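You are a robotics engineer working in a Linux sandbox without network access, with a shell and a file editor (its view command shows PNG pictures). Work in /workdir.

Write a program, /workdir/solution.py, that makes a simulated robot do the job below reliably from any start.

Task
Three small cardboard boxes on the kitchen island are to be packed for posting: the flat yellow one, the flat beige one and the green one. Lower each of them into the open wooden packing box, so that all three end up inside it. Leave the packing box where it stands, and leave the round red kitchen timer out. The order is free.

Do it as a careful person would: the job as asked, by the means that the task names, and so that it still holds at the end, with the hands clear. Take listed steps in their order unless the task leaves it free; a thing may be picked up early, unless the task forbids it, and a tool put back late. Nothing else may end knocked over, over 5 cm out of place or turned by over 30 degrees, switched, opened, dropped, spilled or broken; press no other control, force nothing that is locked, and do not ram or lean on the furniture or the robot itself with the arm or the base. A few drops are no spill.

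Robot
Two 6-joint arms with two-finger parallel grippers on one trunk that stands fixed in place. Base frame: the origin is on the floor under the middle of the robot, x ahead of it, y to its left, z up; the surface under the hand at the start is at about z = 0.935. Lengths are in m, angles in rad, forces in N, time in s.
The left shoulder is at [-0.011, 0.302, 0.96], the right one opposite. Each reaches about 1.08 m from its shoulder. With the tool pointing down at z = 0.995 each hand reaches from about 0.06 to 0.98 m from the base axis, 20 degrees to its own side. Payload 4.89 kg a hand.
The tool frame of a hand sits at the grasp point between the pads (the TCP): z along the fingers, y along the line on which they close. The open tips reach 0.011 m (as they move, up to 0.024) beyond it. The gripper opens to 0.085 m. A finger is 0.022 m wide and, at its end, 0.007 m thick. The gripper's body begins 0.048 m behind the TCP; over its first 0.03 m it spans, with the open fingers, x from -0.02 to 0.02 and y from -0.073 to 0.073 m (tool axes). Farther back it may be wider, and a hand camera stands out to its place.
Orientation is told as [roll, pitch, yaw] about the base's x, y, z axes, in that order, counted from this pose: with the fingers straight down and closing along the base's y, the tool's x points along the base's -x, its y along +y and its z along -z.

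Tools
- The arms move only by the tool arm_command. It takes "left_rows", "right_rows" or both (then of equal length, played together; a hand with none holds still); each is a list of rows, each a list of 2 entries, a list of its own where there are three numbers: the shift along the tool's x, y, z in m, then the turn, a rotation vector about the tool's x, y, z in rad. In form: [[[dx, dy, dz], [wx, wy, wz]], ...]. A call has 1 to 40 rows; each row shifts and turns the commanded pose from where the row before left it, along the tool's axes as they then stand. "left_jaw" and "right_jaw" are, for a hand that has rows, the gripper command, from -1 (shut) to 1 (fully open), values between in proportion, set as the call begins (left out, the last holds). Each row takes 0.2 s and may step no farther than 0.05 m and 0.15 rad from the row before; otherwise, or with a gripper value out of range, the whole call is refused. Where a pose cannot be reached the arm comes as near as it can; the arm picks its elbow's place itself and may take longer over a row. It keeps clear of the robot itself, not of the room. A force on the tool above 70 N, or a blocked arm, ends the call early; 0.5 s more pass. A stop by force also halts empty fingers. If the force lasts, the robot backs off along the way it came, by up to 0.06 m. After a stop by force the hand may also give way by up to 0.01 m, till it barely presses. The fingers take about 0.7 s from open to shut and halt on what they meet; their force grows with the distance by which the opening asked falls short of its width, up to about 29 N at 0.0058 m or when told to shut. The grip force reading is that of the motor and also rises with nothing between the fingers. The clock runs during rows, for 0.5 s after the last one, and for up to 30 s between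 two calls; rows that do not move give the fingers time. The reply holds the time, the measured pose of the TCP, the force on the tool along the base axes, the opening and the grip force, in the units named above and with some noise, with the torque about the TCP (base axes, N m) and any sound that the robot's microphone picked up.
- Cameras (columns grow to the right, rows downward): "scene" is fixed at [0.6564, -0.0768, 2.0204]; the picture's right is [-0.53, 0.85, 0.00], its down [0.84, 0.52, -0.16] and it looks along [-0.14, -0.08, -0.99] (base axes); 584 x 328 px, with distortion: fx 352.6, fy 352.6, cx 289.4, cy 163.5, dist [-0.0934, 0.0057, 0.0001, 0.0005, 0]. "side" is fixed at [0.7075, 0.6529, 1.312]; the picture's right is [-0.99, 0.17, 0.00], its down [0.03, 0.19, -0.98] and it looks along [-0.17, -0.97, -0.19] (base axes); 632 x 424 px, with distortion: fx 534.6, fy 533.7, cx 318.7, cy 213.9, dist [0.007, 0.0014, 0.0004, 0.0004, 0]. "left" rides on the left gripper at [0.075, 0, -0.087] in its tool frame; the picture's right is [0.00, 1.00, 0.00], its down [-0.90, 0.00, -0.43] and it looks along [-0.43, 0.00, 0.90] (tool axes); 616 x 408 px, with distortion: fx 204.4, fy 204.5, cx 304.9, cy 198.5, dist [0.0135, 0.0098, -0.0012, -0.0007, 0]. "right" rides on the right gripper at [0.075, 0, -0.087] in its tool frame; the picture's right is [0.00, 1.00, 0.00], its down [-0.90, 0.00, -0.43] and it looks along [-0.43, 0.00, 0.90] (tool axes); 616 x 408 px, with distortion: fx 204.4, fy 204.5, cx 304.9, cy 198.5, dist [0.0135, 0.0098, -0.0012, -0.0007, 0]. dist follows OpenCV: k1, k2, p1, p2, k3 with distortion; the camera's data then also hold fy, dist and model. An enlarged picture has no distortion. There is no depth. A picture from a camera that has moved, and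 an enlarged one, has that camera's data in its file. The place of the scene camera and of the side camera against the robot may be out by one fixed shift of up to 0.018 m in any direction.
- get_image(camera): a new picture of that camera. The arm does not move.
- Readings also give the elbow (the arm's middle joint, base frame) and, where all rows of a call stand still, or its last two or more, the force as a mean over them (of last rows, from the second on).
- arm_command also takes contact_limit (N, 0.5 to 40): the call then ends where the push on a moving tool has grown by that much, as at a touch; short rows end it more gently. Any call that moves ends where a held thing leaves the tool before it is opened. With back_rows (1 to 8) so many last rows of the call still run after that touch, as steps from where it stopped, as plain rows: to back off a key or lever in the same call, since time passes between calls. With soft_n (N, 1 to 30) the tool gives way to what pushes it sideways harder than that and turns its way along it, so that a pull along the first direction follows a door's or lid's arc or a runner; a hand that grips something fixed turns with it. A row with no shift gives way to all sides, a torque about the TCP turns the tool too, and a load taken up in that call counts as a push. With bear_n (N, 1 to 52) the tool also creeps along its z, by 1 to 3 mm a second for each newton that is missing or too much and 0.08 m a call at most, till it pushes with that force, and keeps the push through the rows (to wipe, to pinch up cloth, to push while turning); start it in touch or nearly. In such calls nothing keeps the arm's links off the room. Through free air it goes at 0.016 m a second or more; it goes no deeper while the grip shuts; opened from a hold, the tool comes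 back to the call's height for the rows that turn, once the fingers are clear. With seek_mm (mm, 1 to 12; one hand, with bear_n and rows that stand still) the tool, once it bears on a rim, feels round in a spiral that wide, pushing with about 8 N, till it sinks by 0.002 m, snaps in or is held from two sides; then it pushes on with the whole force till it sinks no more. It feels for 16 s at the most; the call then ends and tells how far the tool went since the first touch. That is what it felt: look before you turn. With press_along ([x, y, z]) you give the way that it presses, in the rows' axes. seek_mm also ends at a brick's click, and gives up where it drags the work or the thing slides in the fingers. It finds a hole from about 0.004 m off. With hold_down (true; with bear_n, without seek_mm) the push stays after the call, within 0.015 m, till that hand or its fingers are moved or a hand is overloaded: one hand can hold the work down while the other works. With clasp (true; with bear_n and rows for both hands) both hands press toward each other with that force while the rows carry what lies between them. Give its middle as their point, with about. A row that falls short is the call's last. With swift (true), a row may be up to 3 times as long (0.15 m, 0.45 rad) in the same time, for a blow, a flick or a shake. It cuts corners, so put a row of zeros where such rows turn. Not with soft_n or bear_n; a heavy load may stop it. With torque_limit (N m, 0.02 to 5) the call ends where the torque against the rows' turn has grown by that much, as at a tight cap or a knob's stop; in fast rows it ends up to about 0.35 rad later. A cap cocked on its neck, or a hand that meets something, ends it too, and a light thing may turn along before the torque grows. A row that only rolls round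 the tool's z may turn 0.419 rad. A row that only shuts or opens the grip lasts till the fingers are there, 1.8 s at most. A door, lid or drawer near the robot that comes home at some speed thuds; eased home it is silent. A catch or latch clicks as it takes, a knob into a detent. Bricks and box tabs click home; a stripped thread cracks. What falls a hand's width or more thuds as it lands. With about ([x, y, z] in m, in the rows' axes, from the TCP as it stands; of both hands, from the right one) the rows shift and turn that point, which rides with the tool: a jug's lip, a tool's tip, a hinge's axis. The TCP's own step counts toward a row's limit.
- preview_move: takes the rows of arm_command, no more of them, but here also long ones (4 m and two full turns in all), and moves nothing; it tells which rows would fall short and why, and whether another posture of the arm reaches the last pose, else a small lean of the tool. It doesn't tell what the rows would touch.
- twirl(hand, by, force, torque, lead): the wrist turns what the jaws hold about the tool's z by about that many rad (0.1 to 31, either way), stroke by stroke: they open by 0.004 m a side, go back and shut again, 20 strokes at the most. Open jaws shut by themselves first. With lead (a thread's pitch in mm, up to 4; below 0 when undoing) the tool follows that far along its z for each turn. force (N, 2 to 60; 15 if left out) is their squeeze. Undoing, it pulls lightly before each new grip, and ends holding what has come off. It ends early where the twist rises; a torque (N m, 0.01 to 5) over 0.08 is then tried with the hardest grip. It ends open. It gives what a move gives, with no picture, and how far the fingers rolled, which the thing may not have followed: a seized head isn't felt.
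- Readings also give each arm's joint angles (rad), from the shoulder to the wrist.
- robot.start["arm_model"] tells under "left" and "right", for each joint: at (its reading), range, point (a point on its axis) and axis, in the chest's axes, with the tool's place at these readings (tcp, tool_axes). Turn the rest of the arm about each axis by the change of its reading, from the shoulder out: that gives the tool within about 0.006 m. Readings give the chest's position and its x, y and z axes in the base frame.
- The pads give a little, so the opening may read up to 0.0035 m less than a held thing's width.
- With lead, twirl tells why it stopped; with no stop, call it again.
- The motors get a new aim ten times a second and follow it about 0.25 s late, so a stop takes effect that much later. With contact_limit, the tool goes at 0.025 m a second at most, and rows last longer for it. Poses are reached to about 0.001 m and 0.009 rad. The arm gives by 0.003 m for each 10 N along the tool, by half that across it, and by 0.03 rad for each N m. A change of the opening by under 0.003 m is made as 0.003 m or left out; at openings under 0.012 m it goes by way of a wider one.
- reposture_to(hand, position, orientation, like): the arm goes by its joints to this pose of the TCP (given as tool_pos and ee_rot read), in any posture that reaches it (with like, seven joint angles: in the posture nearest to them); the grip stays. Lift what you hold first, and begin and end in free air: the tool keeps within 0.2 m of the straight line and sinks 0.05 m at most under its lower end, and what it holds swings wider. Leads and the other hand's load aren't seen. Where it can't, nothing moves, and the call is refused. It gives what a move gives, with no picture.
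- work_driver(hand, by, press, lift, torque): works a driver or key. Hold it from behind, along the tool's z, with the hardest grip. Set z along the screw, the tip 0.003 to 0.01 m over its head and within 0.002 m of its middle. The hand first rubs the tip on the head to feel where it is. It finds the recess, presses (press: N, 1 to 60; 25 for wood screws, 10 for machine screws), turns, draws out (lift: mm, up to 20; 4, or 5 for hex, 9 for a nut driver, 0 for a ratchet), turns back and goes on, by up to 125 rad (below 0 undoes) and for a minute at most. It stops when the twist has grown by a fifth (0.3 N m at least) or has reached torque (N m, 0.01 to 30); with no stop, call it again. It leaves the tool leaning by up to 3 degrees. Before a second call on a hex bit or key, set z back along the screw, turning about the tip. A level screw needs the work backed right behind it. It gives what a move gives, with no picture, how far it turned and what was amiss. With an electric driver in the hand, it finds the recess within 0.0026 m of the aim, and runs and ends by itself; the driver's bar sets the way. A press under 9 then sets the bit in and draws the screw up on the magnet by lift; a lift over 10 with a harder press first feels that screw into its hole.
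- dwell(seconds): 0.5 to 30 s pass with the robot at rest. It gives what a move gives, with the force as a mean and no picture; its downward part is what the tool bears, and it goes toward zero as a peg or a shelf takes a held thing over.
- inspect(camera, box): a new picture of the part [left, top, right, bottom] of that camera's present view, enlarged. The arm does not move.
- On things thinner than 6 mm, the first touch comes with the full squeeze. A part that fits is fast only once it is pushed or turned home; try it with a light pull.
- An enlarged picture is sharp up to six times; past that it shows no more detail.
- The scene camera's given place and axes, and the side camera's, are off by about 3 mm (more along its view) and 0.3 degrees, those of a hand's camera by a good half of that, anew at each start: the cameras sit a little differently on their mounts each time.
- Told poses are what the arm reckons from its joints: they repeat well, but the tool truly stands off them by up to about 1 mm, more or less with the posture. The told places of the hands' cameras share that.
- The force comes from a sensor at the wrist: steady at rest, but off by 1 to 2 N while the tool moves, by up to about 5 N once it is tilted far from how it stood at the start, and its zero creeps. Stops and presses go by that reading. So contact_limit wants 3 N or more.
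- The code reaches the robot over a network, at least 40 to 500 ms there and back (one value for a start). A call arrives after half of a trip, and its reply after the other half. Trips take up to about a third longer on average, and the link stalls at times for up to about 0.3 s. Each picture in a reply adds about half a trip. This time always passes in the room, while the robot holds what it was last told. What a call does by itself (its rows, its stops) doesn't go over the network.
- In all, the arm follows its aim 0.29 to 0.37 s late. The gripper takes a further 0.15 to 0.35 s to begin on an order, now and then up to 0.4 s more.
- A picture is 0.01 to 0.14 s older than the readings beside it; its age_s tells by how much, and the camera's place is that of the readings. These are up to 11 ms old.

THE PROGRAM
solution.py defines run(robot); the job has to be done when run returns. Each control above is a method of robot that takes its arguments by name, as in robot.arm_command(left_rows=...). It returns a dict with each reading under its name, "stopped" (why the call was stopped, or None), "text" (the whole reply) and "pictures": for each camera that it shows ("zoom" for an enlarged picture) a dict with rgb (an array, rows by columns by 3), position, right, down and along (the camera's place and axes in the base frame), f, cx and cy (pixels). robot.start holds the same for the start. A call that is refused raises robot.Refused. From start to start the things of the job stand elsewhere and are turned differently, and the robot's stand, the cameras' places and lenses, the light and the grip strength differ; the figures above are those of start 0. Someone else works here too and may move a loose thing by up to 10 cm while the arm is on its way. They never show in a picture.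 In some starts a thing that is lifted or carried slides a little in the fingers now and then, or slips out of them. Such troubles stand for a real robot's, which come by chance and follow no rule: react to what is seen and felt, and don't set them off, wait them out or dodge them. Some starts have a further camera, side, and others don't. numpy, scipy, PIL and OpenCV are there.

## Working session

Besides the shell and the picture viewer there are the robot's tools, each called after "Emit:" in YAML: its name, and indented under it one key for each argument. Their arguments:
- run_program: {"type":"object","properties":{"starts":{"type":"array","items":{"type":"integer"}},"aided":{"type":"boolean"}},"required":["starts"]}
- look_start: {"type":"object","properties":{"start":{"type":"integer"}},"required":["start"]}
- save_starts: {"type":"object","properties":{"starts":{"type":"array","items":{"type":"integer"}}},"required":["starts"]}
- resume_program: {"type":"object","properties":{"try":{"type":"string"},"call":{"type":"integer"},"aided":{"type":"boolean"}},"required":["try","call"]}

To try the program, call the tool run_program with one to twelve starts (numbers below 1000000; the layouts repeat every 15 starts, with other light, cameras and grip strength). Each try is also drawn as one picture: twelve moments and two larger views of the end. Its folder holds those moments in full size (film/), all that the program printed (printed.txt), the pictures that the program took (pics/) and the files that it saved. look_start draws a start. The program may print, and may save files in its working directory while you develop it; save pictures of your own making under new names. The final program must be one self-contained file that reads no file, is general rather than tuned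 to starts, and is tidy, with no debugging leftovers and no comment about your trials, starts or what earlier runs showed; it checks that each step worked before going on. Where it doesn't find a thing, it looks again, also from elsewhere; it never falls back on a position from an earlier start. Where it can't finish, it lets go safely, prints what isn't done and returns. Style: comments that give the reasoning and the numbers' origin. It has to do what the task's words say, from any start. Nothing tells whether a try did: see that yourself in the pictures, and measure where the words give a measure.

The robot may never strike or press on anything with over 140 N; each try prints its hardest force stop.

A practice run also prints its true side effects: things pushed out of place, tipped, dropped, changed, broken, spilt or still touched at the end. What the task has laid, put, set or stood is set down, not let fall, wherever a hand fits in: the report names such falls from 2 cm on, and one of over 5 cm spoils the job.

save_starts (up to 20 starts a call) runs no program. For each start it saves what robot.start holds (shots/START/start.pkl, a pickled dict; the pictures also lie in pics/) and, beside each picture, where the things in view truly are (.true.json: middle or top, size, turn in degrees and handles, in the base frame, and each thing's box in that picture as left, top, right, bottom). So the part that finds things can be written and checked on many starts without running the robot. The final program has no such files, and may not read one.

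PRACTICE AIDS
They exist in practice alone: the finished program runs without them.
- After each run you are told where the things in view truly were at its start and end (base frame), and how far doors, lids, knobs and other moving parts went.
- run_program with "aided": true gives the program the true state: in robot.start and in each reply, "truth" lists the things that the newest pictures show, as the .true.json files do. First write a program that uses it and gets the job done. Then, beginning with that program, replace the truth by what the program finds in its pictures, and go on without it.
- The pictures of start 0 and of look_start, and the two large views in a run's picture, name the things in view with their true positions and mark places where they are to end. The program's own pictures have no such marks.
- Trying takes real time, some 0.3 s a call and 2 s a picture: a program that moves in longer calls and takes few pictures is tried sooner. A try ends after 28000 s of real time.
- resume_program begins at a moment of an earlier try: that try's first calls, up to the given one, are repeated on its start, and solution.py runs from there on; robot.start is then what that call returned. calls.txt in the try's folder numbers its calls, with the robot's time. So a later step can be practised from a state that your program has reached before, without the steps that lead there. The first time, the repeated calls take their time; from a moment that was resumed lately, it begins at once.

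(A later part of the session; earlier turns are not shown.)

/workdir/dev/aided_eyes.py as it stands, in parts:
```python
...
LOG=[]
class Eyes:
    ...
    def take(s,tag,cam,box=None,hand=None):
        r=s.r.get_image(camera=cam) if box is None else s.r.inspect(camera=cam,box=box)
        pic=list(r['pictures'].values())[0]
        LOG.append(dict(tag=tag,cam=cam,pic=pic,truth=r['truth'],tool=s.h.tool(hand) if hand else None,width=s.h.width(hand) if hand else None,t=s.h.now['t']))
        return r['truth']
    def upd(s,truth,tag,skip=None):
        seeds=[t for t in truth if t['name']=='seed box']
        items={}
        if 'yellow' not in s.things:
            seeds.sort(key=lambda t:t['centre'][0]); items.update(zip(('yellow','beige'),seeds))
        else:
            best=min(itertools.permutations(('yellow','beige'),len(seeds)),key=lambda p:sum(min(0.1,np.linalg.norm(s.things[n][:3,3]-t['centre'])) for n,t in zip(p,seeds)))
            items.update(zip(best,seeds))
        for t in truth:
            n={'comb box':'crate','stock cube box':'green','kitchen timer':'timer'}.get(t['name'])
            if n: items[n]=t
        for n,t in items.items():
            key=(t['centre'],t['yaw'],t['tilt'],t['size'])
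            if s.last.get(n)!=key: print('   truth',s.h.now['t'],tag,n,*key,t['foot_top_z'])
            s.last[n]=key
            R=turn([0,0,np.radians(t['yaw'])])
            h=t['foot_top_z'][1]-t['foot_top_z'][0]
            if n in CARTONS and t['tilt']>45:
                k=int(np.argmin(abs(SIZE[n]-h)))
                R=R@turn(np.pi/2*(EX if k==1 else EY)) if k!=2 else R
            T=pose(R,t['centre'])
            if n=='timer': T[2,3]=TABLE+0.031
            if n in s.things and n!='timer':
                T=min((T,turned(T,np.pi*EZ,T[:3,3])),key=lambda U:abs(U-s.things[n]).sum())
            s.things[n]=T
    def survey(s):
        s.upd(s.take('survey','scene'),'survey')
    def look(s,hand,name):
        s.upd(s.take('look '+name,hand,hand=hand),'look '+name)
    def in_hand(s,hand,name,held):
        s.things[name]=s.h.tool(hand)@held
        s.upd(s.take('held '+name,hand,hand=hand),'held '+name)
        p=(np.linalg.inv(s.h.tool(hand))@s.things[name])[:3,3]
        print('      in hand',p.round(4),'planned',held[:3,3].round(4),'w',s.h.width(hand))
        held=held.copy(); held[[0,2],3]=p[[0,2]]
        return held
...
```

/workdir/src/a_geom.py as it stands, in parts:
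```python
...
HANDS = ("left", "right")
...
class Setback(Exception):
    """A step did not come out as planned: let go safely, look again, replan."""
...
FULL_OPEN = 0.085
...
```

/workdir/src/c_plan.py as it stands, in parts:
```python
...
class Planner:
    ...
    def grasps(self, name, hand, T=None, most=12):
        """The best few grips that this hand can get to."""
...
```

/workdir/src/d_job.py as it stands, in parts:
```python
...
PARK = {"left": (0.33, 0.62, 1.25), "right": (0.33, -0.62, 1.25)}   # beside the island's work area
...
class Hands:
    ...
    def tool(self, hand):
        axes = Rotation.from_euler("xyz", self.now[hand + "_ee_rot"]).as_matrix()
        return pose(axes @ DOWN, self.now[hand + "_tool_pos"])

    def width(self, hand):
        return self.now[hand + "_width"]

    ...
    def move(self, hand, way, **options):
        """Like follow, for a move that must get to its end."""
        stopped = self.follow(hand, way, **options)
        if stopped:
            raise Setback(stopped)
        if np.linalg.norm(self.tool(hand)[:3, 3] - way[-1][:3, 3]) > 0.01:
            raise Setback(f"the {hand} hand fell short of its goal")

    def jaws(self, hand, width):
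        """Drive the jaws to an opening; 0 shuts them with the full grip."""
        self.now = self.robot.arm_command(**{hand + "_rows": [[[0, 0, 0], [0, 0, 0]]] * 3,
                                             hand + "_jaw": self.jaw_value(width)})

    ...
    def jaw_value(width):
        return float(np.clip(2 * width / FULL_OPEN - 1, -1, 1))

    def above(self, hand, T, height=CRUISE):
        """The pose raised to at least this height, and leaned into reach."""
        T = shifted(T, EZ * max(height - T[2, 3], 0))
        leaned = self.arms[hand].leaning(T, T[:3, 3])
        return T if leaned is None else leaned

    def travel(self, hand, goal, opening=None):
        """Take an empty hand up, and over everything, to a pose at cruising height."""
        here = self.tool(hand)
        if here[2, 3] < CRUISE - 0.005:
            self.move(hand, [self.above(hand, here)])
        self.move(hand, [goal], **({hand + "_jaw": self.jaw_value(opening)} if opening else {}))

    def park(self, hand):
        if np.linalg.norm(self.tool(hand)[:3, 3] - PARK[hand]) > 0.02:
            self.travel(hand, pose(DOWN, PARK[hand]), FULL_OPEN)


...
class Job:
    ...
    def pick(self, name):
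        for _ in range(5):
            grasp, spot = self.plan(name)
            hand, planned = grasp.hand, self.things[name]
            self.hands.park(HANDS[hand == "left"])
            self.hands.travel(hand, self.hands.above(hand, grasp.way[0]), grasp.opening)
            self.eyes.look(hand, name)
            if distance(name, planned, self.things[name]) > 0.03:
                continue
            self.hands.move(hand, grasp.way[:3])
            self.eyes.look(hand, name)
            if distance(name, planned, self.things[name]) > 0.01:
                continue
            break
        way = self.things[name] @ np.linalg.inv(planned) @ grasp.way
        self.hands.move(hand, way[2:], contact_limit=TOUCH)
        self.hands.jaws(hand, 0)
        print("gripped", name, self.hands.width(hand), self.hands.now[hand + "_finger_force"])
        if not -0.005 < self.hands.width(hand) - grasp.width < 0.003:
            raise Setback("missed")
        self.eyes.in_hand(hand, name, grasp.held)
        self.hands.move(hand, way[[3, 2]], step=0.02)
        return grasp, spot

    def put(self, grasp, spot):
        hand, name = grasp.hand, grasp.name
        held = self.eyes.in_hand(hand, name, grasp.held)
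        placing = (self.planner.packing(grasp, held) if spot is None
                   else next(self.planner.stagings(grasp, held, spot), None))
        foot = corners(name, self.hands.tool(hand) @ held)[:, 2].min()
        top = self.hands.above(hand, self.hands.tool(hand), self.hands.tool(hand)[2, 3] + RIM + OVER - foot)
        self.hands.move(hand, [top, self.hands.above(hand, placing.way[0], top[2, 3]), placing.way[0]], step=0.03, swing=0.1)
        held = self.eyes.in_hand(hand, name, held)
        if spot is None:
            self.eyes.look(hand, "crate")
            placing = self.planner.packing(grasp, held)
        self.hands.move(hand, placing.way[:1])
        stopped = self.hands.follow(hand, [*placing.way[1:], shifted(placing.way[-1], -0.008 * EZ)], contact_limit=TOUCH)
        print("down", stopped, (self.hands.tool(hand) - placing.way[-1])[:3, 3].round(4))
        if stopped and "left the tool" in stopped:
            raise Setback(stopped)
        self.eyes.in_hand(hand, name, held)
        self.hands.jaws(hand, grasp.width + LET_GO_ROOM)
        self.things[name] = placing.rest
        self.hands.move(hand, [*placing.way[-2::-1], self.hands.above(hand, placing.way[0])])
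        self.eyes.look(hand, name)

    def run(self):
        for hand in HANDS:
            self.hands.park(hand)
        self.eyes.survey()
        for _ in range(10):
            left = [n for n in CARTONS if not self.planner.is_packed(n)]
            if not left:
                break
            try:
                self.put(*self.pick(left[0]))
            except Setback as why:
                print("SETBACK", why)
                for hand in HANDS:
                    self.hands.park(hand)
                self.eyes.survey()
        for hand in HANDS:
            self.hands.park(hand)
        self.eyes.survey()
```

Emit:
run_program:
  starts: [7,11]
  aided: true

```text
start 7: the program ran to its end; ended at 92 s after 69 calls; force stops 0; side effects: beet seed box broken; picture: runs/006_start7/film.png
truly, at the start (base frame, m): seed box middle [0.626, -0.144, 0.946], turned -140.0 degrees; comb box middle [0.818, -0.154, 0.985], turned -15.0 degrees; seed box middle [0.992, -0.274, 0.946], turned -147.0 degrees; stock cube box middle [0.713, 0.341, 0.971], turned -63.0 degrees
truly, at the end (base frame, m): seed box middle [0.626, -0.144, 0.946], turned -140.0 degrees; comb box middle [0.818, -0.154, 0.985], turned -15.0 degrees; seed box middle [0.992, -0.274, 0.946], turned -147.0 degrees; stock cube box middle [0.713, 0.341, 0.971], turned -63.0 degrees; dial middle [0.88, 0.134, 0.983], turned to 0.0 degrees (shut 0.0, open 355.0); kitchen timer middle [0.88, 0.134, 0.952], turned -90.0 degrees; island upper left drawer middle [0.684, 0.044, 0.681], slid to 0.0 (shut 0.0, open 0.44)
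truly, parts that move: dial turns from 0 (shut) to 355 (open) degrees: 0 at the start, 0 to 0 on the way, 0 at the end; island upper left drawer slides from 0 (shut) to 440 (open) mm: 0 at the start, 0 to 0 on the way, 0 at the end
   truth 0.0 survey yellow [0.626, -0.144, 0.946] -140.0 0 [0.06, 0.084, 0.022] [0.935, 0.957]
   truth 0.0 survey beige [0.992, -0.274, 0.946] -147.0 0 [0.06, 0.084, 0.022] [0.935, 0.957]
   truth 0.0 survey crate [0.818, -0.154, 0.985] -15.0 0 [0.2, 0.12, 0.1] [0.935, 1.035]
   truth 0.0 survey green [0.713, 0.341, 0.971] -63.0 0 [0.088, 0.024, 0.072] [0.935, 1.007]
mv 0.059 [(5.9, 0.0592, 0.0), (7.0, 0.0592, 0.0), (8.0, 0.0592, 0.1)] []
mv 0.066 [(9.3, 0.0664, 0.1), (10.3, 0.0664, 0.0), (11.4, 0.0664, 0.0)] []
mv 0.058 [(12.9, 0.0584, 0.1), (13.9, 0.0584, 0.2), (14.9, 0.0584, 0.1)] []
mv 0.078 [(16.4, 0.0784, 0.1), (17.5, 0.0784, 0.1), (18.5, 0.0784, 0.0)] []
mv 0.057 [(20.2, 0.0572, 0.0), (21.2, 0.0572, 0.0), (22.3, 0.0572, 0.0)] []
still3 0.057 [(29.6, 0.0595, 7.0), (30.6, 0.0595, 6.7), (31.7, 0.0595, 6.8)] []
still3 0.066 [(33.4, 0.066, 0.1), (34.4, 0.066, 0.1), (35.4, 0.066, 0.0)] []
still3 0.057 [(37.1, 0.0595, 6.5), (38.2, 0.0595, 5.9), (39.2, 0.0595, 6.1)] []
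still3 0.066 [(40.9, 0.066, 0.1), (41.9, 0.066, 0.1), (43.0, 0.066, 0.0)] []
still1 0.057 [(44.2, 0.0595, 6.3), (45.3, 0.0595, 6.6), (46.3, 0.0595, 6.2)] []
still1 0.066 [(47.6, 0.066, 0.1), (48.7, 0.066, 0.0), (49.7, 0.066, 0.0)] []
still8 0.057 [(52.4, 0.0592, 6.4), (53.4, 0.0592, 6.1), (54.5, 0.0592, 6.4)] []
still8 0.066 [(57.1, 0.066, 0.1), (58.2, 0.066, 0.0), (59.2, 0.066, 0.1)] []
mv 0.057 [(60.7, 0.0592, 6.1), (61.8, 0.0592, 5.8), (62.8, 0.0592, 6.3)] []
mv 0.066 [(64.3, 0.066, 0.0), (65.3, 0.066, 0.2), (66.4, 0.066, 0.1)] []
mv 0.057 [(67.8, 0.0592, 6.5), (68.9, 0.0592, 5.9), (69.9, 0.0592, 5.6)] []
mv 0.066 [(71.2, 0.066, 0.1), (72.2, 0.066, 0.0), (73.3, 0.066, 0.0)] []
still3 0.0 [(75.8, 0.0508, 25.9), (76.8, 0.0508, 26.3), (77.9, 0.0508, 25.9)] ['heard: crack']
still3 0.07 [(80.0, 0.0709, 0.1), (81.0, 0.0709, 0.2), (82.1, 0.0709, 0.1)] []
still3 0.0 [(84.7, 0.0484, 26.0), (85.8, 0.0484, 27.0), (86.8, 0.0484, 26.5)] []
still3 0.07 [(88.5, 0.0705, 0.1), (89.5, 0.0705, 0.1), (90.6, 0.0705, 0.1)] []

start 11: the program ran to its end; ended at 93 s after 69 calls; force stops 0; side effects: beet seed box broken; picture: runs/006_start11/film.png
truly, at the start (base frame, m): seed box middle [0.474, 0.153, 0.946], turned 148.0 degrees; comb box middle [0.866, 0.077, 0.985], turned -8.0 degrees; seed box middle [0.975, -0.063, 0.946], turned 149.0 degrees; stock cube box middle [0.559, 0.395, 0.971], turned 64.0 degrees
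truly, at the end (base frame, m): seed box middle [0.474, 0.153, 0.946], turned 148.0 degrees; comb box middle [0.866, 0.077, 0.985], turned -8.0 degrees; seed box middle [0.975, -0.063, 0.946], turned 149.0 degrees; stock cube box middle [0.559, 0.395, 0.971], turned 64.0 degrees; island upper left drawer middle [0.634, 0.094, 0.681], slid to 0.0 (shut 0.0, open 0.44)
truly, parts that move: island upper left drawer slides from 0 (shut) to 440 (open) mm: 0 at the start, 0 to 0 on the way, 0 at the end
   truth 0.0 survey yellow [0.474, 0.153, 0.946] 148.0 0 [0.06, 0.084, 0.022] [0.935, 0.957]
   truth 0.0 survey beige [0.975, -0.063, 0.946] 149.0 0 [0.06, 0.084, 0.022] [0.935, 0.957]
   truth 0.0 survey crate [0.866, 0.077, 0.985] -8.0 0 [0.2, 0.12, 0.1] [0.935, 1.035]
   truth 0.0 survey green [0.559, 0.395, 0.971] 64.0 0 [0.088, 0.024, 0.072] [0.935, 1.007]
mv 0.059 [(4.3, 0.0591, 0.0), (5.4, 0.0591, 0.0), (6.4, 0.0591, 0.1)] []
mv 0.066 [(8.0, 0.0664, 0.0), (9.1, 0.0664, 0.0), (10.1, 0.0664, 0.0)] []
mv 0.058 [(11.7, 0.0585, 0.1), (12.7, 0.0585, 0.0), (13.8, 0.0585, 0.0)] []
mv 0.078 [(15.3, 0.0784, 0.1), (16.4, 0.0784, 0.0), (17.5, 0.0784, 0.0)] []
mv 0.057 [(19.0, 0.0571, 0.2), (20.1, 0.0571, 0.2), (21.1, 0.0571, 0.2)] []
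still3 0.057 [(28.5, 0.0596, 6.5), (29.6, 0.0596, 6.5), (30.7, 0.0596, 6.5)] []
still3 0.066 [(32.4, 0.0661, 0.1), (33.5, 0.0661, 0.0), (34.5, 0.0661, 0.0)] []
still3 0.057 [(36.3, 0.0596, 8.2), (37.4, 0.0596, 8.2), (38.4, 0.0596, 7.8)] []
still3 0.066 [(40.0, 0.0661, 0.1), (41.0, 0.0661, 0.1), (42.1, 0.0661, 0.1)] []
still1 0.057 [(43.5, 0.0591, 8.3), (44.7, 0.0591, 8.6), (45.7, 0.0591, 8.1)] []
still1 0.066 [(47.1, 0.0655, 0.1), (48.1, 0.0655, 0.0), (49.2, 0.0655, 0.0)] []
still8 0.057 [(51.9, 0.0591, 8.6), (53.0, 0.0591, 8.1), (54.1, 0.0591, 8.4)] []
still8 0.066 [(56.8, 0.0655, 0.0), (57.9, 0.0655, 0.1), (59.0, 0.0655, 0.1)] []
mv 0.057 [(60.5, 0.0591, 7.8), (61.6, 0.0591, 9.1), (62.6, 0.0591, 8.6)] []
mv 0.066 [(64.4, 0.0655, 0.0), (65.5, 0.0655, 0.0), (66.5, 0.0655, 0.0)] []
mv 0.057 [(68.1, 0.0591, 8.3), (69.1, 0.0591, 9.0), (70.2, 0.0591, 8.2)] []
mv 0.066 [(71.7, 0.0655, 0.0), (72.8, 0.0655, 0.0), (73.9, 0.0655, 0.0)] []
still3 0.0 [(75.6, 0.0501, 36.2), (76.7, 0.0501, 36.4), (77.8, 0.0501, 36.0)] ['heard: crack']
still3 0.07 [(80.1, 0.0703, 0.0), (81.2, 0.0703, 0.1), (82.2, 0.0703, 0.1)] []
still3 0.0 [(84.2, 0.0476, 36.0), (85.3, 0.0476, 37.4), (86.3, 0.0476, 36.5)] []
still3 0.07 [(88.7, 0.0703, 0.1), (89.8, 0.0703, 0.0), (90.8, 0.0703, 0.1)] []
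```

```bash
cd /workdir; cat src/a_geom.py src/c_plan.py src/d_job.py dev/aided_eyes.py > solution.py; cat >> solution.py <<'E'
def run(robot):
    j=Job(robot); H=j.hands
    import io,contextlib
    with contextlib.redirect_stdout(io.StringIO()): j.eyes.survey()
    Z=[[0,0,0],[0,0,0]]
    def jaw(h,w):
        t=H.now['t']; H.now=robot.arm_command(**{h+'_rows':[Z],h+'_jaw':H.jaw_value(w)})
        return round(H.now['t']-t,1),round(H.width(h)*1000,1),H.now[h+'_finger_force']
    for name in ('yellow','beige'):
        gs=[g for h in HANDS for g in j.planner.grasps(name,h,most=1) if g.square]
        if not gs: continue
        g=min(gs,key=lambda g:g.cost); h=g.hand
        H.park(HANDS[h=='left']); H.travel(h,H.above(h,g.way[0]),g.opening); H.move(h,g.way[:3]); H.move(h,g.way[2:],contact_limit=5)
        for op,w in ((0.078,0.0565),(0.066,0.0565),(0.066,0.058)):
            out=[]
            for i in range(8):
                a=jaw(h,op); b=jaw(h,w); out.append('%g/%g %g/%g/%g'%(*a[:2],*b))
            print(name,op,w,' | '.join(out))
        H.jaws(h,0.078); H.move(h,g.way[::-1])
E
```

```text
(no output)
```

Emit:
run_program:
  starts: [7,11,22]
  aided: true

```text
start 7: the program ran to its end; ended at 81 s after 55 calls; force stops 0; side effects: none; picture: runs/007_start7/film.png
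truly, at the start (base frame, m): seed box middle [0.626, -0.144, 0.946], turned -140.0 degrees; comb box middle [0.818, -0.154, 0.985], turned -15.0 degrees; seed box middle [0.992, -0.274, 0.946], turned -147.0 degrees; stock cube box middle [0.713, 0.341, 0.971], turned -63.0 degrees
truly, at the end (base frame, m): seed box middle [0.626, -0.143, 0.946], turned -140.0 degrees; comb box middle [0.818, -0.154, 0.985], turned -15.0 degrees; seed box middle [0.992, -0.274, 0.946], turned -147.0 degrees; stock cube box middle [0.713, 0.341, 0.971], turned -63.0 degrees; dial middle [0.88, 0.134, 0.983], turned to 0.0 degrees (shut 0.0, open 355.0); kitchen timer middle [0.88, 0.134, 0.952], turned -90.0 degrees; island upper left drawer middle [0.684, 0.044, 0.681], slid to 0.0 (shut 0.0, open 0.44)
truly, parts that move: dial turns from 0 (shut) to 355 (open) degrees: 0 at the start, 0 to 0 on the way, 0 at the end; island upper left drawer slides from 0 (shut) to 440 (open) mm: 0 at the start, 0 to 0 on the way, 0 at the end
yellow 0.078 0.0565 0.9/78 1.2/59.2/9.9 | 1.3/78.4 1.5/59.2/8.2 | 1.5/78.4 1.9/59.2/8.2 | 1.4/78.4 2.1/59.2/9 | 1.3/78.4 1.9/59.2/8 | 1.3/78.4 1.5/59.2/8.9 | 1.4/78.4 2/59.2/8.2 | 1.2/78.4 1.5/59.2/8.3
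yellow 0.066 0.0565 1.3/66.4 1.2/59.2/8.5 | 1.3/66.4 1.3/59.2/8.2 | 1.3/66.8 1.3/59.2/8.2 | 1.2/66.4 1.3/59.2/8.3 | 1.3/66.8 1.3/59.2/8.3 | 1.2/66.4 1.1/59.2/8.5 | 1.5/66.4 1.3/59.2/8.6 | 1.2/66.4 1.3/59.2/8
yellow 0.066 0.058 1.3/66.4 2.4/58/0.1 | 1.3/66 1.3/58/0 | 1.3/66 1.2/58/0 | 1.3/66 1.1/58/0.1 | 1.3/66 1.2/58/0 | 1.3/66 1.5/58/0 | 1.3/66 1.2/58/0 | 1.1/66 1.1/58/0.1

start 11: the program ran to its end; ended at 162 s after 110 calls; force stops 0; side effects: none; picture: runs/007_start11/film.png
truly, at the start (base frame, m): seed box middle [0.474, 0.153, 0.946], turned 148.0 degrees; comb box middle [0.866, 0.077, 0.985], turned -8.0 degrees; seed box middle [0.975, -0.063, 0.946], turned 149.0 degrees; stock cube box middle [0.559, 0.395, 0.971], turned 64.0 degrees
truly, at the end (base frame, m): seed box middle [0.474, 0.153, 0.946], turned 148.0 degrees; comb box middle [0.866, 0.077, 0.985], turned -8.0 degrees; seed box middle [0.976, -0.062, 0.946], turned 149.0 degrees; stock cube box middle [0.559, 0.395, 0.971], turned 64.0 degrees
truly, parts that move: island upper left drawer slides from 0 (shut) to 440 (open) mm: 0 at the start, 0 to 0 on the way, 0 at the end
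yellow 0.078 0.0565 0.9/78.4 1.6/59.1/10.3 | 1.6/78.7 1.5/59.1/8.7 | 1.3/78.7 1.6/59.1/8.9 | 1.3/78.7 1.4/59.1/9.2 | 1.5/78.7 1.4/59.1/8.2 | 1.3/78.7 1.6/59.1/8.6 | 1.5/78.7 1.4/59.1/8.6 | 1.3/78.7 1.3/59.1/8.3
yellow 0.066 0.0565 1.6/65.5 1.3/59.1/8.4 | 1.4/65.5 1.3/59.1/8.9 | 1.4/65.5 1.5/59.1/7.4 | 1.4/65.5 1.3/59.1/8.4 | 1.2/65.5 1.3/59.1/8.5 | 1.3/65.5 1.4/59.1/8.4 | 1.1/65.5 1.4/59.1/8.8 | 1.4/65.5 1.3/59.1/8
yellow 0.066 0.058 1.4/65.5 1.3/59.6/5.8 | 1.4/66.1 1.3/59.6/4.4 | 1.4/66.1 1.3/59.6/4.6 | 1.2/66.4 1.3/59.6/4.4 | 1.1/66.4 1.4/59.6/3.8 | 1.3/66.4 1.2/59.6/4.8 | 1.3/66.4 1.4/59.6/4 | 1.3/66.4 1.4/59.6/4
beige 0.078 0.0565 1/78.4 1.5/59.6/7.3 | 1.6/78.1 1.3/59.6/7.8 | 1.3/78.1 1.6/59.1/8.7 | 1.3/78.7 1.6/59.1/8.3 | 1.3/78.7 1.6/59.1/8 | 1.5/78.7 1.4/59.1/8.8 | 1.5/78.7 1.4/59.1/8.7 | 1.3/78.7 1.4/59.1/8.5
beige 0.066 0.0565 1.3/65.5 1.2/59.1/8.5 | 1.3/65.5 1.3/59.1/8.1 | 1.4/65.5 1.3/59.1/8.1 | 1.4/65.5 1.3/59.1/8.2 | 1.4/65.5 1.3/59.1/8 | 1.4/65.5 1.3/59.1/8.6 | 1.4/65.5 1.3/59.1/8.2 | 1.4/65.5 1.3/59.1/8.3
beige 0.066 0.058 1.4/65.5 1.3/59.6/5.7 | 1.7/66.1 1.4/59.6/5.1 | 1.3/66.4 1.2/59.6/4.8 | 1.3/66.4 1.4/59.6/4.1 | 1.1/66.4 1.2/59.6/4 | 1.3/66.4 1.4/59.6/4.1 | 1.3/66.4 1.6/59.6/4.2 | 1.3/66.4 1.4/59.6/4.5

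start 22: the program ran to its end; ended at 98 s after 55 calls; force stops 0; side effects: none; picture: runs/007_start22/film.png
truly, at the start (base frame, m): seed box middle [0.626, -0.144, 0.946], turned -140.0 degrees; comb box middle [0.818, -0.154, 0.985], turned -15.0 degrees; seed box middle [0.992, -0.274, 0.946], turned -147.0 degrees; stock cube box middle [0.713, 0.341, 0.971], turned -63.0 degrees
truly, at the end (base frame, m): seed box middle [0.626, -0.144, 0.946], turned -140.0 degrees; comb box middle [0.818, -0.154, 0.985], turned -15.0 degrees; seed box middle [0.992, -0.274, 0.946], turned -147.0 degrees; stock cube box middle [0.713, 0.341, 0.971], turned -63.0 degrees; dial middle [0.88, 0.134, 0.983], turned to 0.0 degrees (shut 0.0, open 355.0); kitchen timer middle [0.88, 0.134, 0.952], turned -90.0 degrees; island upper left drawer middle [0.684, 0.044, 0.681], slid to 0.0 (shut 0.0, open 0.44)
truly, parts that move: dial turns from 0 (shut) to 355 (open) degrees: 0 at the start, 0 to 0 on the way, 0 at the end; island upper left drawer slides from 0 (shut) to 440 (open) mm: 0 at the start, 0 to 0 on the way, 0 at the end
yellow 0.078 0.0565 1.1/77.9 2/59.6/5.2 | 1.7/77.9 2.1/59.6/5.2 | 1.7/77.9 2.1/59.6/6.1 | 1.5/77.9 1.5/59.6/5.7 | 1.5/77.9 1.7/59.6/5.5 | 1.4/77.9 2.3/59.6/5.9 | 1.5/77.9 2.1/59.6/5.4 | 1.5/77.9 2.1/59.6/5.6
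yellow 0.066 0.0565 1.5/66.1 1.5/59.6/5.9 | 1.5/66.1 1.4/59.6/5.8 | 1.5/66.1 1.5/59.6/5.5 | 1.3/66.1 1.3/59.6/5.6 | 1.5/66.1 1.4/59.6/5.7 | 1.5/66.1 1.5/59.6/5.7 | 1.5/66.1 1.5/59.6/6 | 1.5/66.1 1.5/59.6/5.6
yellow 0.066 0.058 1.5/66.1 1.4/59.6/3 | 1.5/66.4 2.3/59.6/2.5 | 1.5/66.4 2.3/59.6/2.3 | 1.5/66.4 2.2/59.6/2.8 | 1.9/66.8 2.3/59.6/2.5 | 1.5/66.4 2.3/59.6/2.6 | 1.9/66.8 2.2/59.6/2.6 | 1.5/66.4 2.3/59.6/2.3
```

```bash
cd /workdir; python3 - <<'E'
s=open('src/d_job.py').read()
s=s.replace('''        self.hands.jaws(hand, 0)
''','''        self.hands.jaws(hand, grasp.width - 0.004)
''')
s=s.replace('''        if not -0.005 < self.hands.width(hand) - grasp.width < 0.003:
            raise Setback("missed")''','''        if self.hands.now[hand + "_finger_force"] < 3:
            self.hands.jaws(hand, grasp.opening)
            raise Setback("missed")''')
s=s.replace('''                print("SETBACK", why)
''','''                print("SETBACK", self.hands.now["t"], why, [(self.hands.tool(h)[:3,3], self.hands.width(h), self.hands.now[h+"_finger_force"]) for h in HANDS], self.hands.now["text"].split("\\n")[-1])
                for hand in HANDS:
                    if self.hands.now[hand+"_finger_force"] > 3: return
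                    if np.linalg.norm(self.hands.tool(hand)[:3, 3] - PARK[hand]) > 0.02:
                        self.hands.travel(hand, self.hands.above(hand, self.hands.tool(hand)), FULL_OPEN)
                        self.eyes.look(hand, "dropped")
''')
open('src/d_job.py','w').write(s)
s=open('dev/aided_eyes.py').read()
s=s.replace("if s.last.get(n)!=key: print","if (n not in s.things or n!='timer' and (np.linalg.norm(s.things[n][:3,3]-t['centre'])>0.003 or t['tilt']>12) or n=='timer' and np.linalg.norm(s.things[n][:2,3]-t['centre'][:2])>0.003) and s.h.now['t']>8 and s.last.get(n)!=key: print")
s=s.replace("        print('      in hand'","        if np.linalg.norm(p-held[:3,3])>0.002: print('      in hand'")
s=s.replace("""        s.upd(s.take('survey','scene'),'survey')""","""        s.upd(s.take('survey','scene'),'survey')
        c=s.r.start['pictures']['scene']
        for n in ('crate','beige','green','yellow'):
            if n in s.things and (len(LOG)<6 or n=='crate'):
                d=s.things[n][:3,3]-c['position']; u=c['cx']+c['f']*(d@c['right'])/(d@c['along']); v=c['cy']+c['f']*(d@c['down'])/(d@c['along'])
                k=c['f']*0.15/1.1
                s.take('zoom '+n,'scene',[max(0,int(u-1.7*k)),max(0,int(v-k)),min(584,int(u+1.7*k)),min(328,int(v+k))])""")
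open('dev/aided_eyes.py','w').write(s)
s=open('src/d_job.py').read()
s=s.replace('''print("down", stopped, (''','''print("down", name, spot, stopped and stopped[30:60], (''')
open('src/d_job.py','w').write(s)
E
cat src/a_geom.py src/c_plan.py src/d_job.py dev/aided_eyes.py > solution.py
```

```text
(no output)
```

Emit:
run_program:
  starts: [1,2,3,4,5,6,7,8]
  aided: true

```text
start 1: the program ran to its end; ended at 113 s after 65 calls; force stops 0; side effects: none; picture: runs/008_start1/film.png
truly, at the start (base frame, m): seed box middle [0.666, -0.064, 0.946], turned 154.0 degrees; comb box middle [0.549, 0.127, 0.985], turned -39.0 degrees; seed box middle [0.847, -0.252, 0.946], turned -35.0 degrees; stock cube box middle [0.498, 0.416, 0.971], turned -123.0 degrees
truly, at the end (base frame, m): seed box middle [0.549, 0.128, 0.956], turned 141.0 degrees; comb box middle [0.549, 0.127, 0.985], turned -39.0 degrees; seed box middle [0.549, 0.128, 0.978], turned 141.0 degrees; stock cube box middle [0.507, 0.16, 0.981], turned -129.0 degrees
truly, parts that move: dial turns from 0 (shut) to 355 (open) degrees: 0 at the start, 0 to 0 on the way, 0 at the end; island upper left drawer slides from 0 (shut) to 440 (open) mm: 0 at the start, 0 to 0 on the way, 0 at the end
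   truth 13.6 look yellow timer [0.83, 0.313, 0.952] -90.0 0 [0.062, 0.062, 0.034] [0.935, 0.969]
gripped yellow 0.0592 10.3
down yellow None  the force on the tool changed [-0.0001  0.0001  0.0018]
gripped beige 0.0592 9.5
   truth 62.3 held beige beige [0.549, 0.128, 1.057] 141.0 0 [0.06, 0.084, 0.022] [1.046, 1.069]
      in hand [-0.0006  0.0006  0.0187] planned [-0.0004  0.      0.0117] w 0.0592
down beige None  the force on the tool changed [ 0.0003  0.0007 -0.0006]
gripped green 0.0231 13.8
down green None the force on the tool changed  [-0.0001 -0.0004  0.0004]

start 2: the program ran to its end; ended at 105 s after 66 calls; force stops 0; side effects: none; picture: runs/008_start2/film.png
truly, at the start (base frame, m): seed box middle [0.405, -0.134, 0.946], turned 67.0 degrees; comb box middle [0.456, 0.001, 0.985], turned -171.0 degrees; seed box middle [0.6, -0.337, 0.946], turned -128.0 degrees; stock cube box middle [0.46, 0.394, 0.971], turned -140.0 degrees; dial middle [0.695, 0.25, 0.983], turned to 0.0 degrees (shut 0.0, open 355.0); kitchen timer middle [0.695, 0.25, 0.952], turned -90.0 degrees
truly, at the end (base frame, m): seed box middle [0.456, 0.001, 0.956], turned -171.0 degrees; comb box middle [0.456, 0.001, 0.985], turned -171.0 degrees; seed box middle [0.456, 0.001, 0.978], turned -171.0 degrees; stock cube box middle [0.51, 0.008, 0.981], turned 99.0 degrees; pastry board middle [0.625, -0.735, 0.949], turned -90.0 degrees
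truly, parts that move: dial turns from 0 (shut) to 355 (open) degrees: 0 at the start, 0 to 0 on the way, 0 at the end; island upper left drawer slides from 0 (shut) to 440 (open) mm: 0 at the start, 0 to 0 on the way, 0 at the end; island upper right drawer slides from 0 (shut) to 440 (open) mm: 0 at the start, 0 to 0 on the way, 0 at the end
gripped yellow 0.0592 9.4
   truth 26.2 held yellow timer [0.695, 0.25, 0.952] -90.0 0 [0.062, 0.062, 0.034] [0.935, 0.969]
down yellow None  the force on the tool changed [0.0006 0.0001 0.0001]
gripped beige 0.0592 9.6
down beige None  the force on the tool changed [-0.0003  0.0003  0.    ]
gripped green 0.0231 13.1
down green None the force on the tool changed  [ 0.0004 -0.0003  0.    ]

start 3: the program ran to its end; ended at 123 s after 82 calls; force stops 0; side effects: none; picture: runs/008_start3/film.png
truly, at the start (base frame, m): seed box middle [0.659, -0.128, 0.946], turned 72.0 degrees; comb box middle [0.609, 0.064, 0.985], turned 88.0 degrees; seed box middle [0.983, -0.4, 0.946], turned 178.0 degrees; stock cube box middle [0.552, 0.264, 0.971], turned -66.0 degrees
truly, at the end (base frame, m): seed box middle [0.61, 0.064, 0.956], turned 88.0 degrees; comb box middle [0.609, 0.064, 0.985], turned 88.0 degrees; seed box middle [0.609, 0.064, 0.978], turned 88.0 degrees; stock cube box middle [0.607, 0.016, 0.981], turned -2.0 degrees
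truly, parts that move: dial turns from 0 (shut) to 355 (open) degrees: 0 at the start, 0 to 0 on the way, 0 at the end; island upper left drawer slides from 0 (shut) to 440 (open) mm: 0 at the start, 0 to 0 on the way, 0 at the end
   truth 12.2 look yellow timer [0.83, 0.152, 0.952] -90.0 0 [0.062, 0.062, 0.034] [0.935, 0.969]
gripped yellow 0.0592 12.2
down yellow None  the force on the tool changed [0.0008 0.0005 0.0005]
gripped beige 0.0605 19.7
down beige [ 0.875 -0.25 ]  the force on the tool changed [-0.      0.0005  0.0039]
gripped beige 0.0592 12.0
down beige None  the force on the tool changed [ 0.0006  0.0006 -0.0002]
gripped green 0.0232 16.9
down green None the force on the tool changed  [ 0.0001 -0.0002 -0.    ]

start 4: the program ran to its end; ended at 129 s after 80 calls; force stops 0; side effects: none; picture: runs/008_start4/film.png
truly, at the start (base frame, m): seed box middle [0.696, -0.175, 0.946], turned 35.0 degrees; comb box middle [0.721, 0.106, 0.985], turned 143.0 degrees; seed box middle [1.018, -0.343, 0.946], turned 117.0 degrees; stock cube box middle [0.854, 0.383, 0.971], turned 11.0 degrees
truly, at the end (base frame, m): seed box middle [0.72, 0.106, 0.956], turned 143.0 degrees; comb box middle [0.721, 0.106, 0.985], turned 143.0 degrees; seed box middle [0.721, 0.107, 0.978], turned 143.0 degrees; stock cube box middle [0.764, 0.074, 0.981], turned 53.0 degrees
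truly, parts that move: dial turns from 0 (shut) to 355 (open) degrees: 0 at the start, 0 to 0 on the way, 0 at the end; island upper left drawer slides from 0 (shut) to 440 (open) mm: 0 at the start, 0 to 0 on the way, 0 at the end
   truth 13.0 look yellow timer [0.905, 0.2, 0.952] -90.0 0 [0.062, 0.062, 0.034] [0.935, 0.969]
gripped yellow 0.0592 9.6
   truth 25.2 held yellow yellow [0.72, 0.106, 1.063] 143.0 2 [0.06, 0.084, 0.022] [1.051, 1.075]
      in hand [0.0002 0.0002 0.0164] planned [-0.0002  0.      0.0123] w 0.0592
down yellow None  the force on the tool changed [-0.0006  0.0002  0.0001]
gripped beige 0.0592 8.8
down beige None  the force on the tool changed [-0.      0.001  -0.0002]
gripped green 0.0232 12.1
SETBACK 88.1 stopped in row 4 (left hand): the held thing left the tool; the commanded pose is now the measured one [(array([0.8475, 0.3612, 1.1317]), 0.0205, 0.0), (array([ 0.3314, -0.6206,  1.2504]), 0.0853, 0.2)] stopped in row 4 (left hand): the held thing left the tool; the commanded pose is now the measured one
   truth 89.9 look dropped green [0.856, 0.384, 0.971] 11.0 0 [0.088, 0.024, 0.072] [0.935, 1.007]
gripped green 0.0235 11.2
down green None the force on the tool changed  [-0.0002  0.0001 -0.0005]

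start 5: the program ran to its end; ended at 118 s after 79 calls; force stops 0; side effects: none; picture: runs/008_start5/film.png
truly, at the start (base frame, m): seed box middle [0.426, -0.214, 0.946], turned -122.0 degrees; comb box middle [0.628, 0.097, 0.985], turned 61.0 degrees; seed box middle [0.738, -0.211, 0.946], turned 121.0 degrees; stock cube box middle [0.393, 0.393, 0.971], turned -35.0 degrees; dial middle [0.78, 0.341, 0.983], turned to 0.0 degrees (shut 0.0, open 355.0)
truly, at the end (base frame, m): seed box middle [0.628, 0.097, 0.956], turned 61.0 degrees; comb box middle [0.628, 0.097, 0.985], turned 61.0 degrees; seed box middle [0.628, 0.097, 0.978], turned 61.0 degrees; stock cube box middle [0.602, 0.05, 0.981], turned -29.0 degrees
truly, parts that move: dial turns from 0 (shut) to 355 (open) degrees: 0 at the start, 0 to 0 on the way, 0 at the end; island upper left drawer slides from 0 (shut) to 440 (open) mm: 0 at the start, 0 to 0 on the way, 0 at the end
gripped yellow 0.0592 8.4
   truth 28.6 held yellow yellow [0.628, 0.096, 1.057] 61.0 1 [0.06, 0.084, 0.022] [1.046, 1.069]
   truth 28.6 held yellow timer [0.78, 0.341, 0.952] -90.0 0 [0.062, 0.062, 0.034] [0.935, 0.969]
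      in hand [ 0.0012 -0.0007  0.0213] planned [0.0001 0.     0.0117] w 0.0592
down yellow None  the force on the tool changed [-0.0002  0.0005 -0.0004]
gripped beige 0.0592 8.7
   truth 55.3 held beige beige [0.627, 0.097, 1.051] 62.0 1 [0.06, 0.084, 0.022] [1.04, 1.063]
      in hand [ 0.0001 -0.0002  0.0253] planned [0.0005 0.     0.0118] w 0.0592
down beige None  the force on the tool changed [ 0.0002 -0.0001 -0.0008]
gripped green 0.0237 10.9
SETBACK 80.8 stopped in row 3 (left hand): the held thing left the tool; the commanded pose is now the measured one [(array([0.3921, 0.3927, 1.0458]), 0.0198, 0.1), (array([ 0.3298, -0.6198,  1.2506]), 0.0851, 0.0)] stopped in row 3 (left hand): the held thing left the tool; the commanded pose is now the measured one
gripped green 0.0237 11.4
down green None the force on the tool changed  [ 0.0004 -0.     -0.    ]

start 6: the program ran to its end; ended at 238 s after 143 calls; force stops 0; side effects: none; picture: runs/008_start6/film.png
truly, at the start (base frame, m): seed box middle [0.492, -0.316, 0.946], turned 112.0 degrees; comb box middle [0.912, -0.223, 0.985], turned -9.0 degrees; seed box middle [0.644, -0.354, 0.946], turned 99.0 degrees; stock cube box middle [0.522, -0.059, 0.971], turned 120.0 degrees
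truly, at the end (base frame, m): seed box middle [0.911, -0.223, 0.956], turned 171.0 degrees; comb box middle [0.912, -0.223, 0.985], turned -9.0 degrees; seed box middle [0.911, -0.224, 0.978], turned -9.0 degrees; stock cube box middle [0.911, -0.223, 1.001], turned 81.0 degrees
truly, parts that move: island upper left drawer slides from 0 (shut) to 440 (open) mm: 0 at the start, 0 to 0 on the way, 0 at the end; island upper right drawer slides from 0 (shut) to 440 (open) mm: 0 at the start, 0 to 0 on the way, 0 at the end; dial turns from 0 (shut) to 355 (open) degrees: 0 at the start, 0 to 0 on the way, 0 at the end
597 5.8
down beige None  the force on the tool changed [-0.0001 -0.0002 -0.0004]
gripped green 0.0237 6.4
SETBACK 141.9 stopped in row 5 (right hand): the held thing left the tool; the commanded pose is now the measured one [(array([0.3291, 0.6206, 1.2493]), 0.0852, 0.1), (array([ 0.5334, -0.0642,  1.1316]), 0.0201, 0.1)] stopped in row 5 (right hand): the held thing left the tool; the commanded pose is now the measured one
   truth 144.2 look dropped green [0.483, -0.084, 0.947] 110.0 90 [0.088, 0.024, 0.072] [0.935, 0.959]
gripped green 0.0711 5.3
   truth 161.8 held green green [0.482, -0.084, 0.947] 110.0 90 [0.088, 0.024, 0.072] [0.935, 0.959]
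   truth 163.8 held green green [0.482, -0.084, 0.981] 110.0 90 [0.088, 0.024, 0.072] [0.968, 0.993]
SETBACK 166.6 stopped in row 8 (right hand): the held thing left the tool; the commanded pose is now the measured one [(array([0.3294, 0.6205, 1.2493]), 0.0852, 0.1), (array([ 0.6053, -0.1251,  1.0778]), 0.0684, 0.0)] stopped in row 8 (right hand): the held thing left the tool; the commanded pose is now the measured one
   truth 169.5 look dropped green [0.552, -0.105, 0.947] 101.0 90 [0.088, 0.024, 0.072] [0.935, 0.959]
gripped green 0.0711 5.1
   truth 186.9 held green green [0.551, -0.106, 0.947] 101.0 90 [0.088, 0.024, 0.072] [0.935, 0.959]
   truth 188.8 held green green [0.552, -0.105, 0.981] 101.0 90 [0.088, 0.024, 0.072] [0.969, 0.994]
SETBACK 191.2 stopped in row 6 (right hand): the held thing left the tool; the commanded pose is now the measured one [(array([0.3288, 0.6206, 1.2494]), 0.0852, 0.1), (array([ 0.6094, -0.1252,  1.0781]), 0.0684, 0.1)] stopped in row 6 (right hand): the held thing left the tool; the commanded pose is now the measured one
   truth 194.1 look dropped green [0.553, -0.105, 0.947] 101.0 90 [0.088, 0.024, 0.072] [0.935, 0.959]
gripped green 0.0711 5.6
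   truth 215.8 held green green [0.553, -0.106, 0.981] 101.0 90 [0.088, 0.024, 0.072] [0.969, 0.993]
   truth 220.7 held green green [0.913, -0.222, 1.058] 81.0 94 [0.088, 0.024, 0.072] [1.041, 1.074]
      in hand [-0.002  -0.0001  0.0215] planned [-0.0009  0.      0.0101] w 0.0711
down green None  the force on the tool changed [-0.0004  0.0004 -0.0006]
   truth 227.1 held green green [0.911, -0.223, 1.003] 81.0 90 [0.088, 0.024, 0.072] [0.991, 1.015]
      in hand [-0.0021 -0.0005  0.0189] planned [-0.002   0.      0.0215] w 0.0711
   truth 231.7 look green green [0.911, -0.223, 1.001] 81.0 90 [0.088, 0.024, 0.072] [0.989, 1.013]

start 7: the program ran to its end; ended at 163 s after 102 calls; force stops 0; side effects: none; picture: runs/008_start7/film.png
truly, at the start (base frame, m): seed box middle [0.626, -0.144, 0.946], turned -140.0 degrees; comb box middle [0.818, -0.154, 0.985], turned -15.0 degrees; seed box middle [0.992, -0.274, 0.946], turned -147.0 degrees; stock cube box middle [0.713, 0.341, 0.971], turned -63.0 degrees
truly, at the end (base frame, m): seed box middle [0.819, -0.153, 0.956], turned -15.0 degrees; comb box middle [0.818, -0.154, 0.985], turned -15.0 degrees; seed box middle [0.819, -0.154, 0.978], turned -15.0 degrees; stock cube box middle [0.766, -0.14, 0.981], turned -105.0 degrees
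truly, parts that move: dial turns from 0 (shut) to 355 (open) degrees: 0 at the start, 0 to 0 on the way, 0 at the end; island upper left drawer slides from 0 (shut) to 440 (open) mm: 0 at the start, 0 to 0 on the way, 0 at the end
   truth 12.0 look yellow timer [0.88, 0.134, 0.952] -90.0 0 [0.062, 0.062, 0.034] [0.935, 0.969]
gripped yellow 0.0592 10.9
down yellow None  the force on the tool changed [ 0.0004 -0.0001  0.    ]
gripped beige 0.0601 12.9
down beige [ 0.625 -0.1  ]  the force on the tool changed [0.0002 0.0003 0.0017]
      in hand [-0.0134  0.0003  0.0122] planned [-0.0145  0.      0.0144] w 0.0588
gripped beige 0.0588 12.4
down beige None  the force on the tool changed [ 0.0004 -0.0009  0.0001]
gripped green 0.0237 13.8
down green [0.65  0.175] the force on the tool changed  [ 0.0006 -0.0002  0.0001]
gripped green 0.0237 14.7
down green None  the force on the tool changed [ 0.0002 -0.0005  0.0004]

start 8: the program ran to its end; ended at 103 s after 65 calls; force stops 0; side effects: none; picture: runs/008_start8/film.png
truly, at the start (base frame, m): seed box middle [0.399, -0.387, 0.946], turned 22.0 degrees; comb box middle [0.66, 0.087, 0.985], turned -29.0 degrees; seed box middle [0.809, -0.286, 0.946], turned 113.0 degrees; stock cube box middle [0.48, 0.036, 0.971], turned -83.0 degrees; dial middle [0.689, 0.25, 0.983], turned to 0.0 degrees (shut 0.0, open 355.0); kitchen timer middle [0.689, 0.25, 0.952], turned -90.0 degrees
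truly, at the end (base frame, m): seed box middle [0.66, 0.087, 0.956], turned -29.0 degrees; comb box middle [0.66, 0.087, 0.985], turned -29.0 degrees; seed box middle [0.66, 0.086, 0.978], turned -29.0 degrees; stock cube box middle [0.612, 0.112, 0.981], turned -119.0 degrees; pastry board middle [0.625, -0.735, 0.949], turned -90.0 degrees
truly, parts that move: dial turns from 0 (shut) to 355 (open) degrees: 0 at the start, 0 to 0 on the way, 0 at the end; island upper right drawer slides from 0 (shut) to 440 (open) mm: 0 at the start, 0 to 0 on the way, 0 at the end; island upper left drawer slides from 0 (shut) to 440 (open) mm: 0 at the start, 0 to 0 on the way, 0 at the end
gripped yellow 0.0591 8.9
   truth 24.0 held yellow timer [0.689, 0.25, 0.952] -90.0 0 [0.062, 0.062, 0.034] [0.935, 0.969]
down yellow None  the force on the tool changed [-0.     -0.0002 -0.0003]
gripped beige 0.0591 8.2
down beige None  the force on the tool changed [-0.0006 -0.0002 -0.0011]
gripped green 0.0237 10.4
down green None the force on the tool changed  [-0.0004  0.0001  0.    ]
```

```bash
cd /workdir; grep -v "^down" runs/008_start6/printed.txt | head -16 | sed 's/the commanded pose is now the measured one//g; s/\[0.06, 0.084, 0.022\]//' | cut -c1-210
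```

```text
gripped yellow 0.0597 5.6
   truth 26.5 held yellow timer [0.83, 0.045, 0.952] -90.0 0 [0.062, 0.062, 0.034] [0.935, 0.969]
      in hand [-0.0002  0.0005  0.0148] planned [0.     0.     0.0127] w 0.0597
      in hand [-0.0003  0.0004  0.0128] planned [-0.0002  0.      0.0148] w 0.0597
gripped beige 0.0597 5.4
SETBACK 55.4 stopped in row 8 (right hand): the held thing left the tool;  [(array([0.3289, 0.6206, 1.2494]), 0.0852, 0.1), (array([ 0.7411, -0.3055,  1.0801]), 0.0564, 0.1)] stopped in row 8 (right hand): the 
   truth 58.3 look dropped beige [0.698, -0.329, 0.946] 114.0 0  [0.935, 0.957]
gripped beige 0.0597 4.8
SETBACK 82.9 stopped in row 18 (right hand): the held thing left the tool;  [(array([0.3292, 0.6205, 1.2494]), 0.0852, 0.0), (array([ 0.8369, -0.2589,  1.0812]), 0.0555, 0.0)] stopped in row 18 (right hand): th
   truth 85.8 look dropped beige [0.8, -0.313, 0.946] -15.0 0  [0.935, 0.957]
gripped beige 0.0597 5.8
gripped green 0.0237 6.4
SETBACK 141.9 stopped in row 5 (right hand): the held thing left the tool;  [(array([0.3291, 0.6206, 1.2493]), 0.0852, 0.1), (array([ 0.5334, -0.0642,  1.1316]), 0.0201, 0.1)] stopped in row 5 (right hand): the
   truth 144.2 look dropped green [0.483, -0.084, 0.947] 110.0 90 [0.088, 0.024, 0.072] [0.935, 0.959]
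gripped green 0.0711 5.3
   truth 161.8 held green green [0.482, -0.084, 0.947] 110.0 90 [0.088, 0.024, 0.072] [0.935, 0.959]
```

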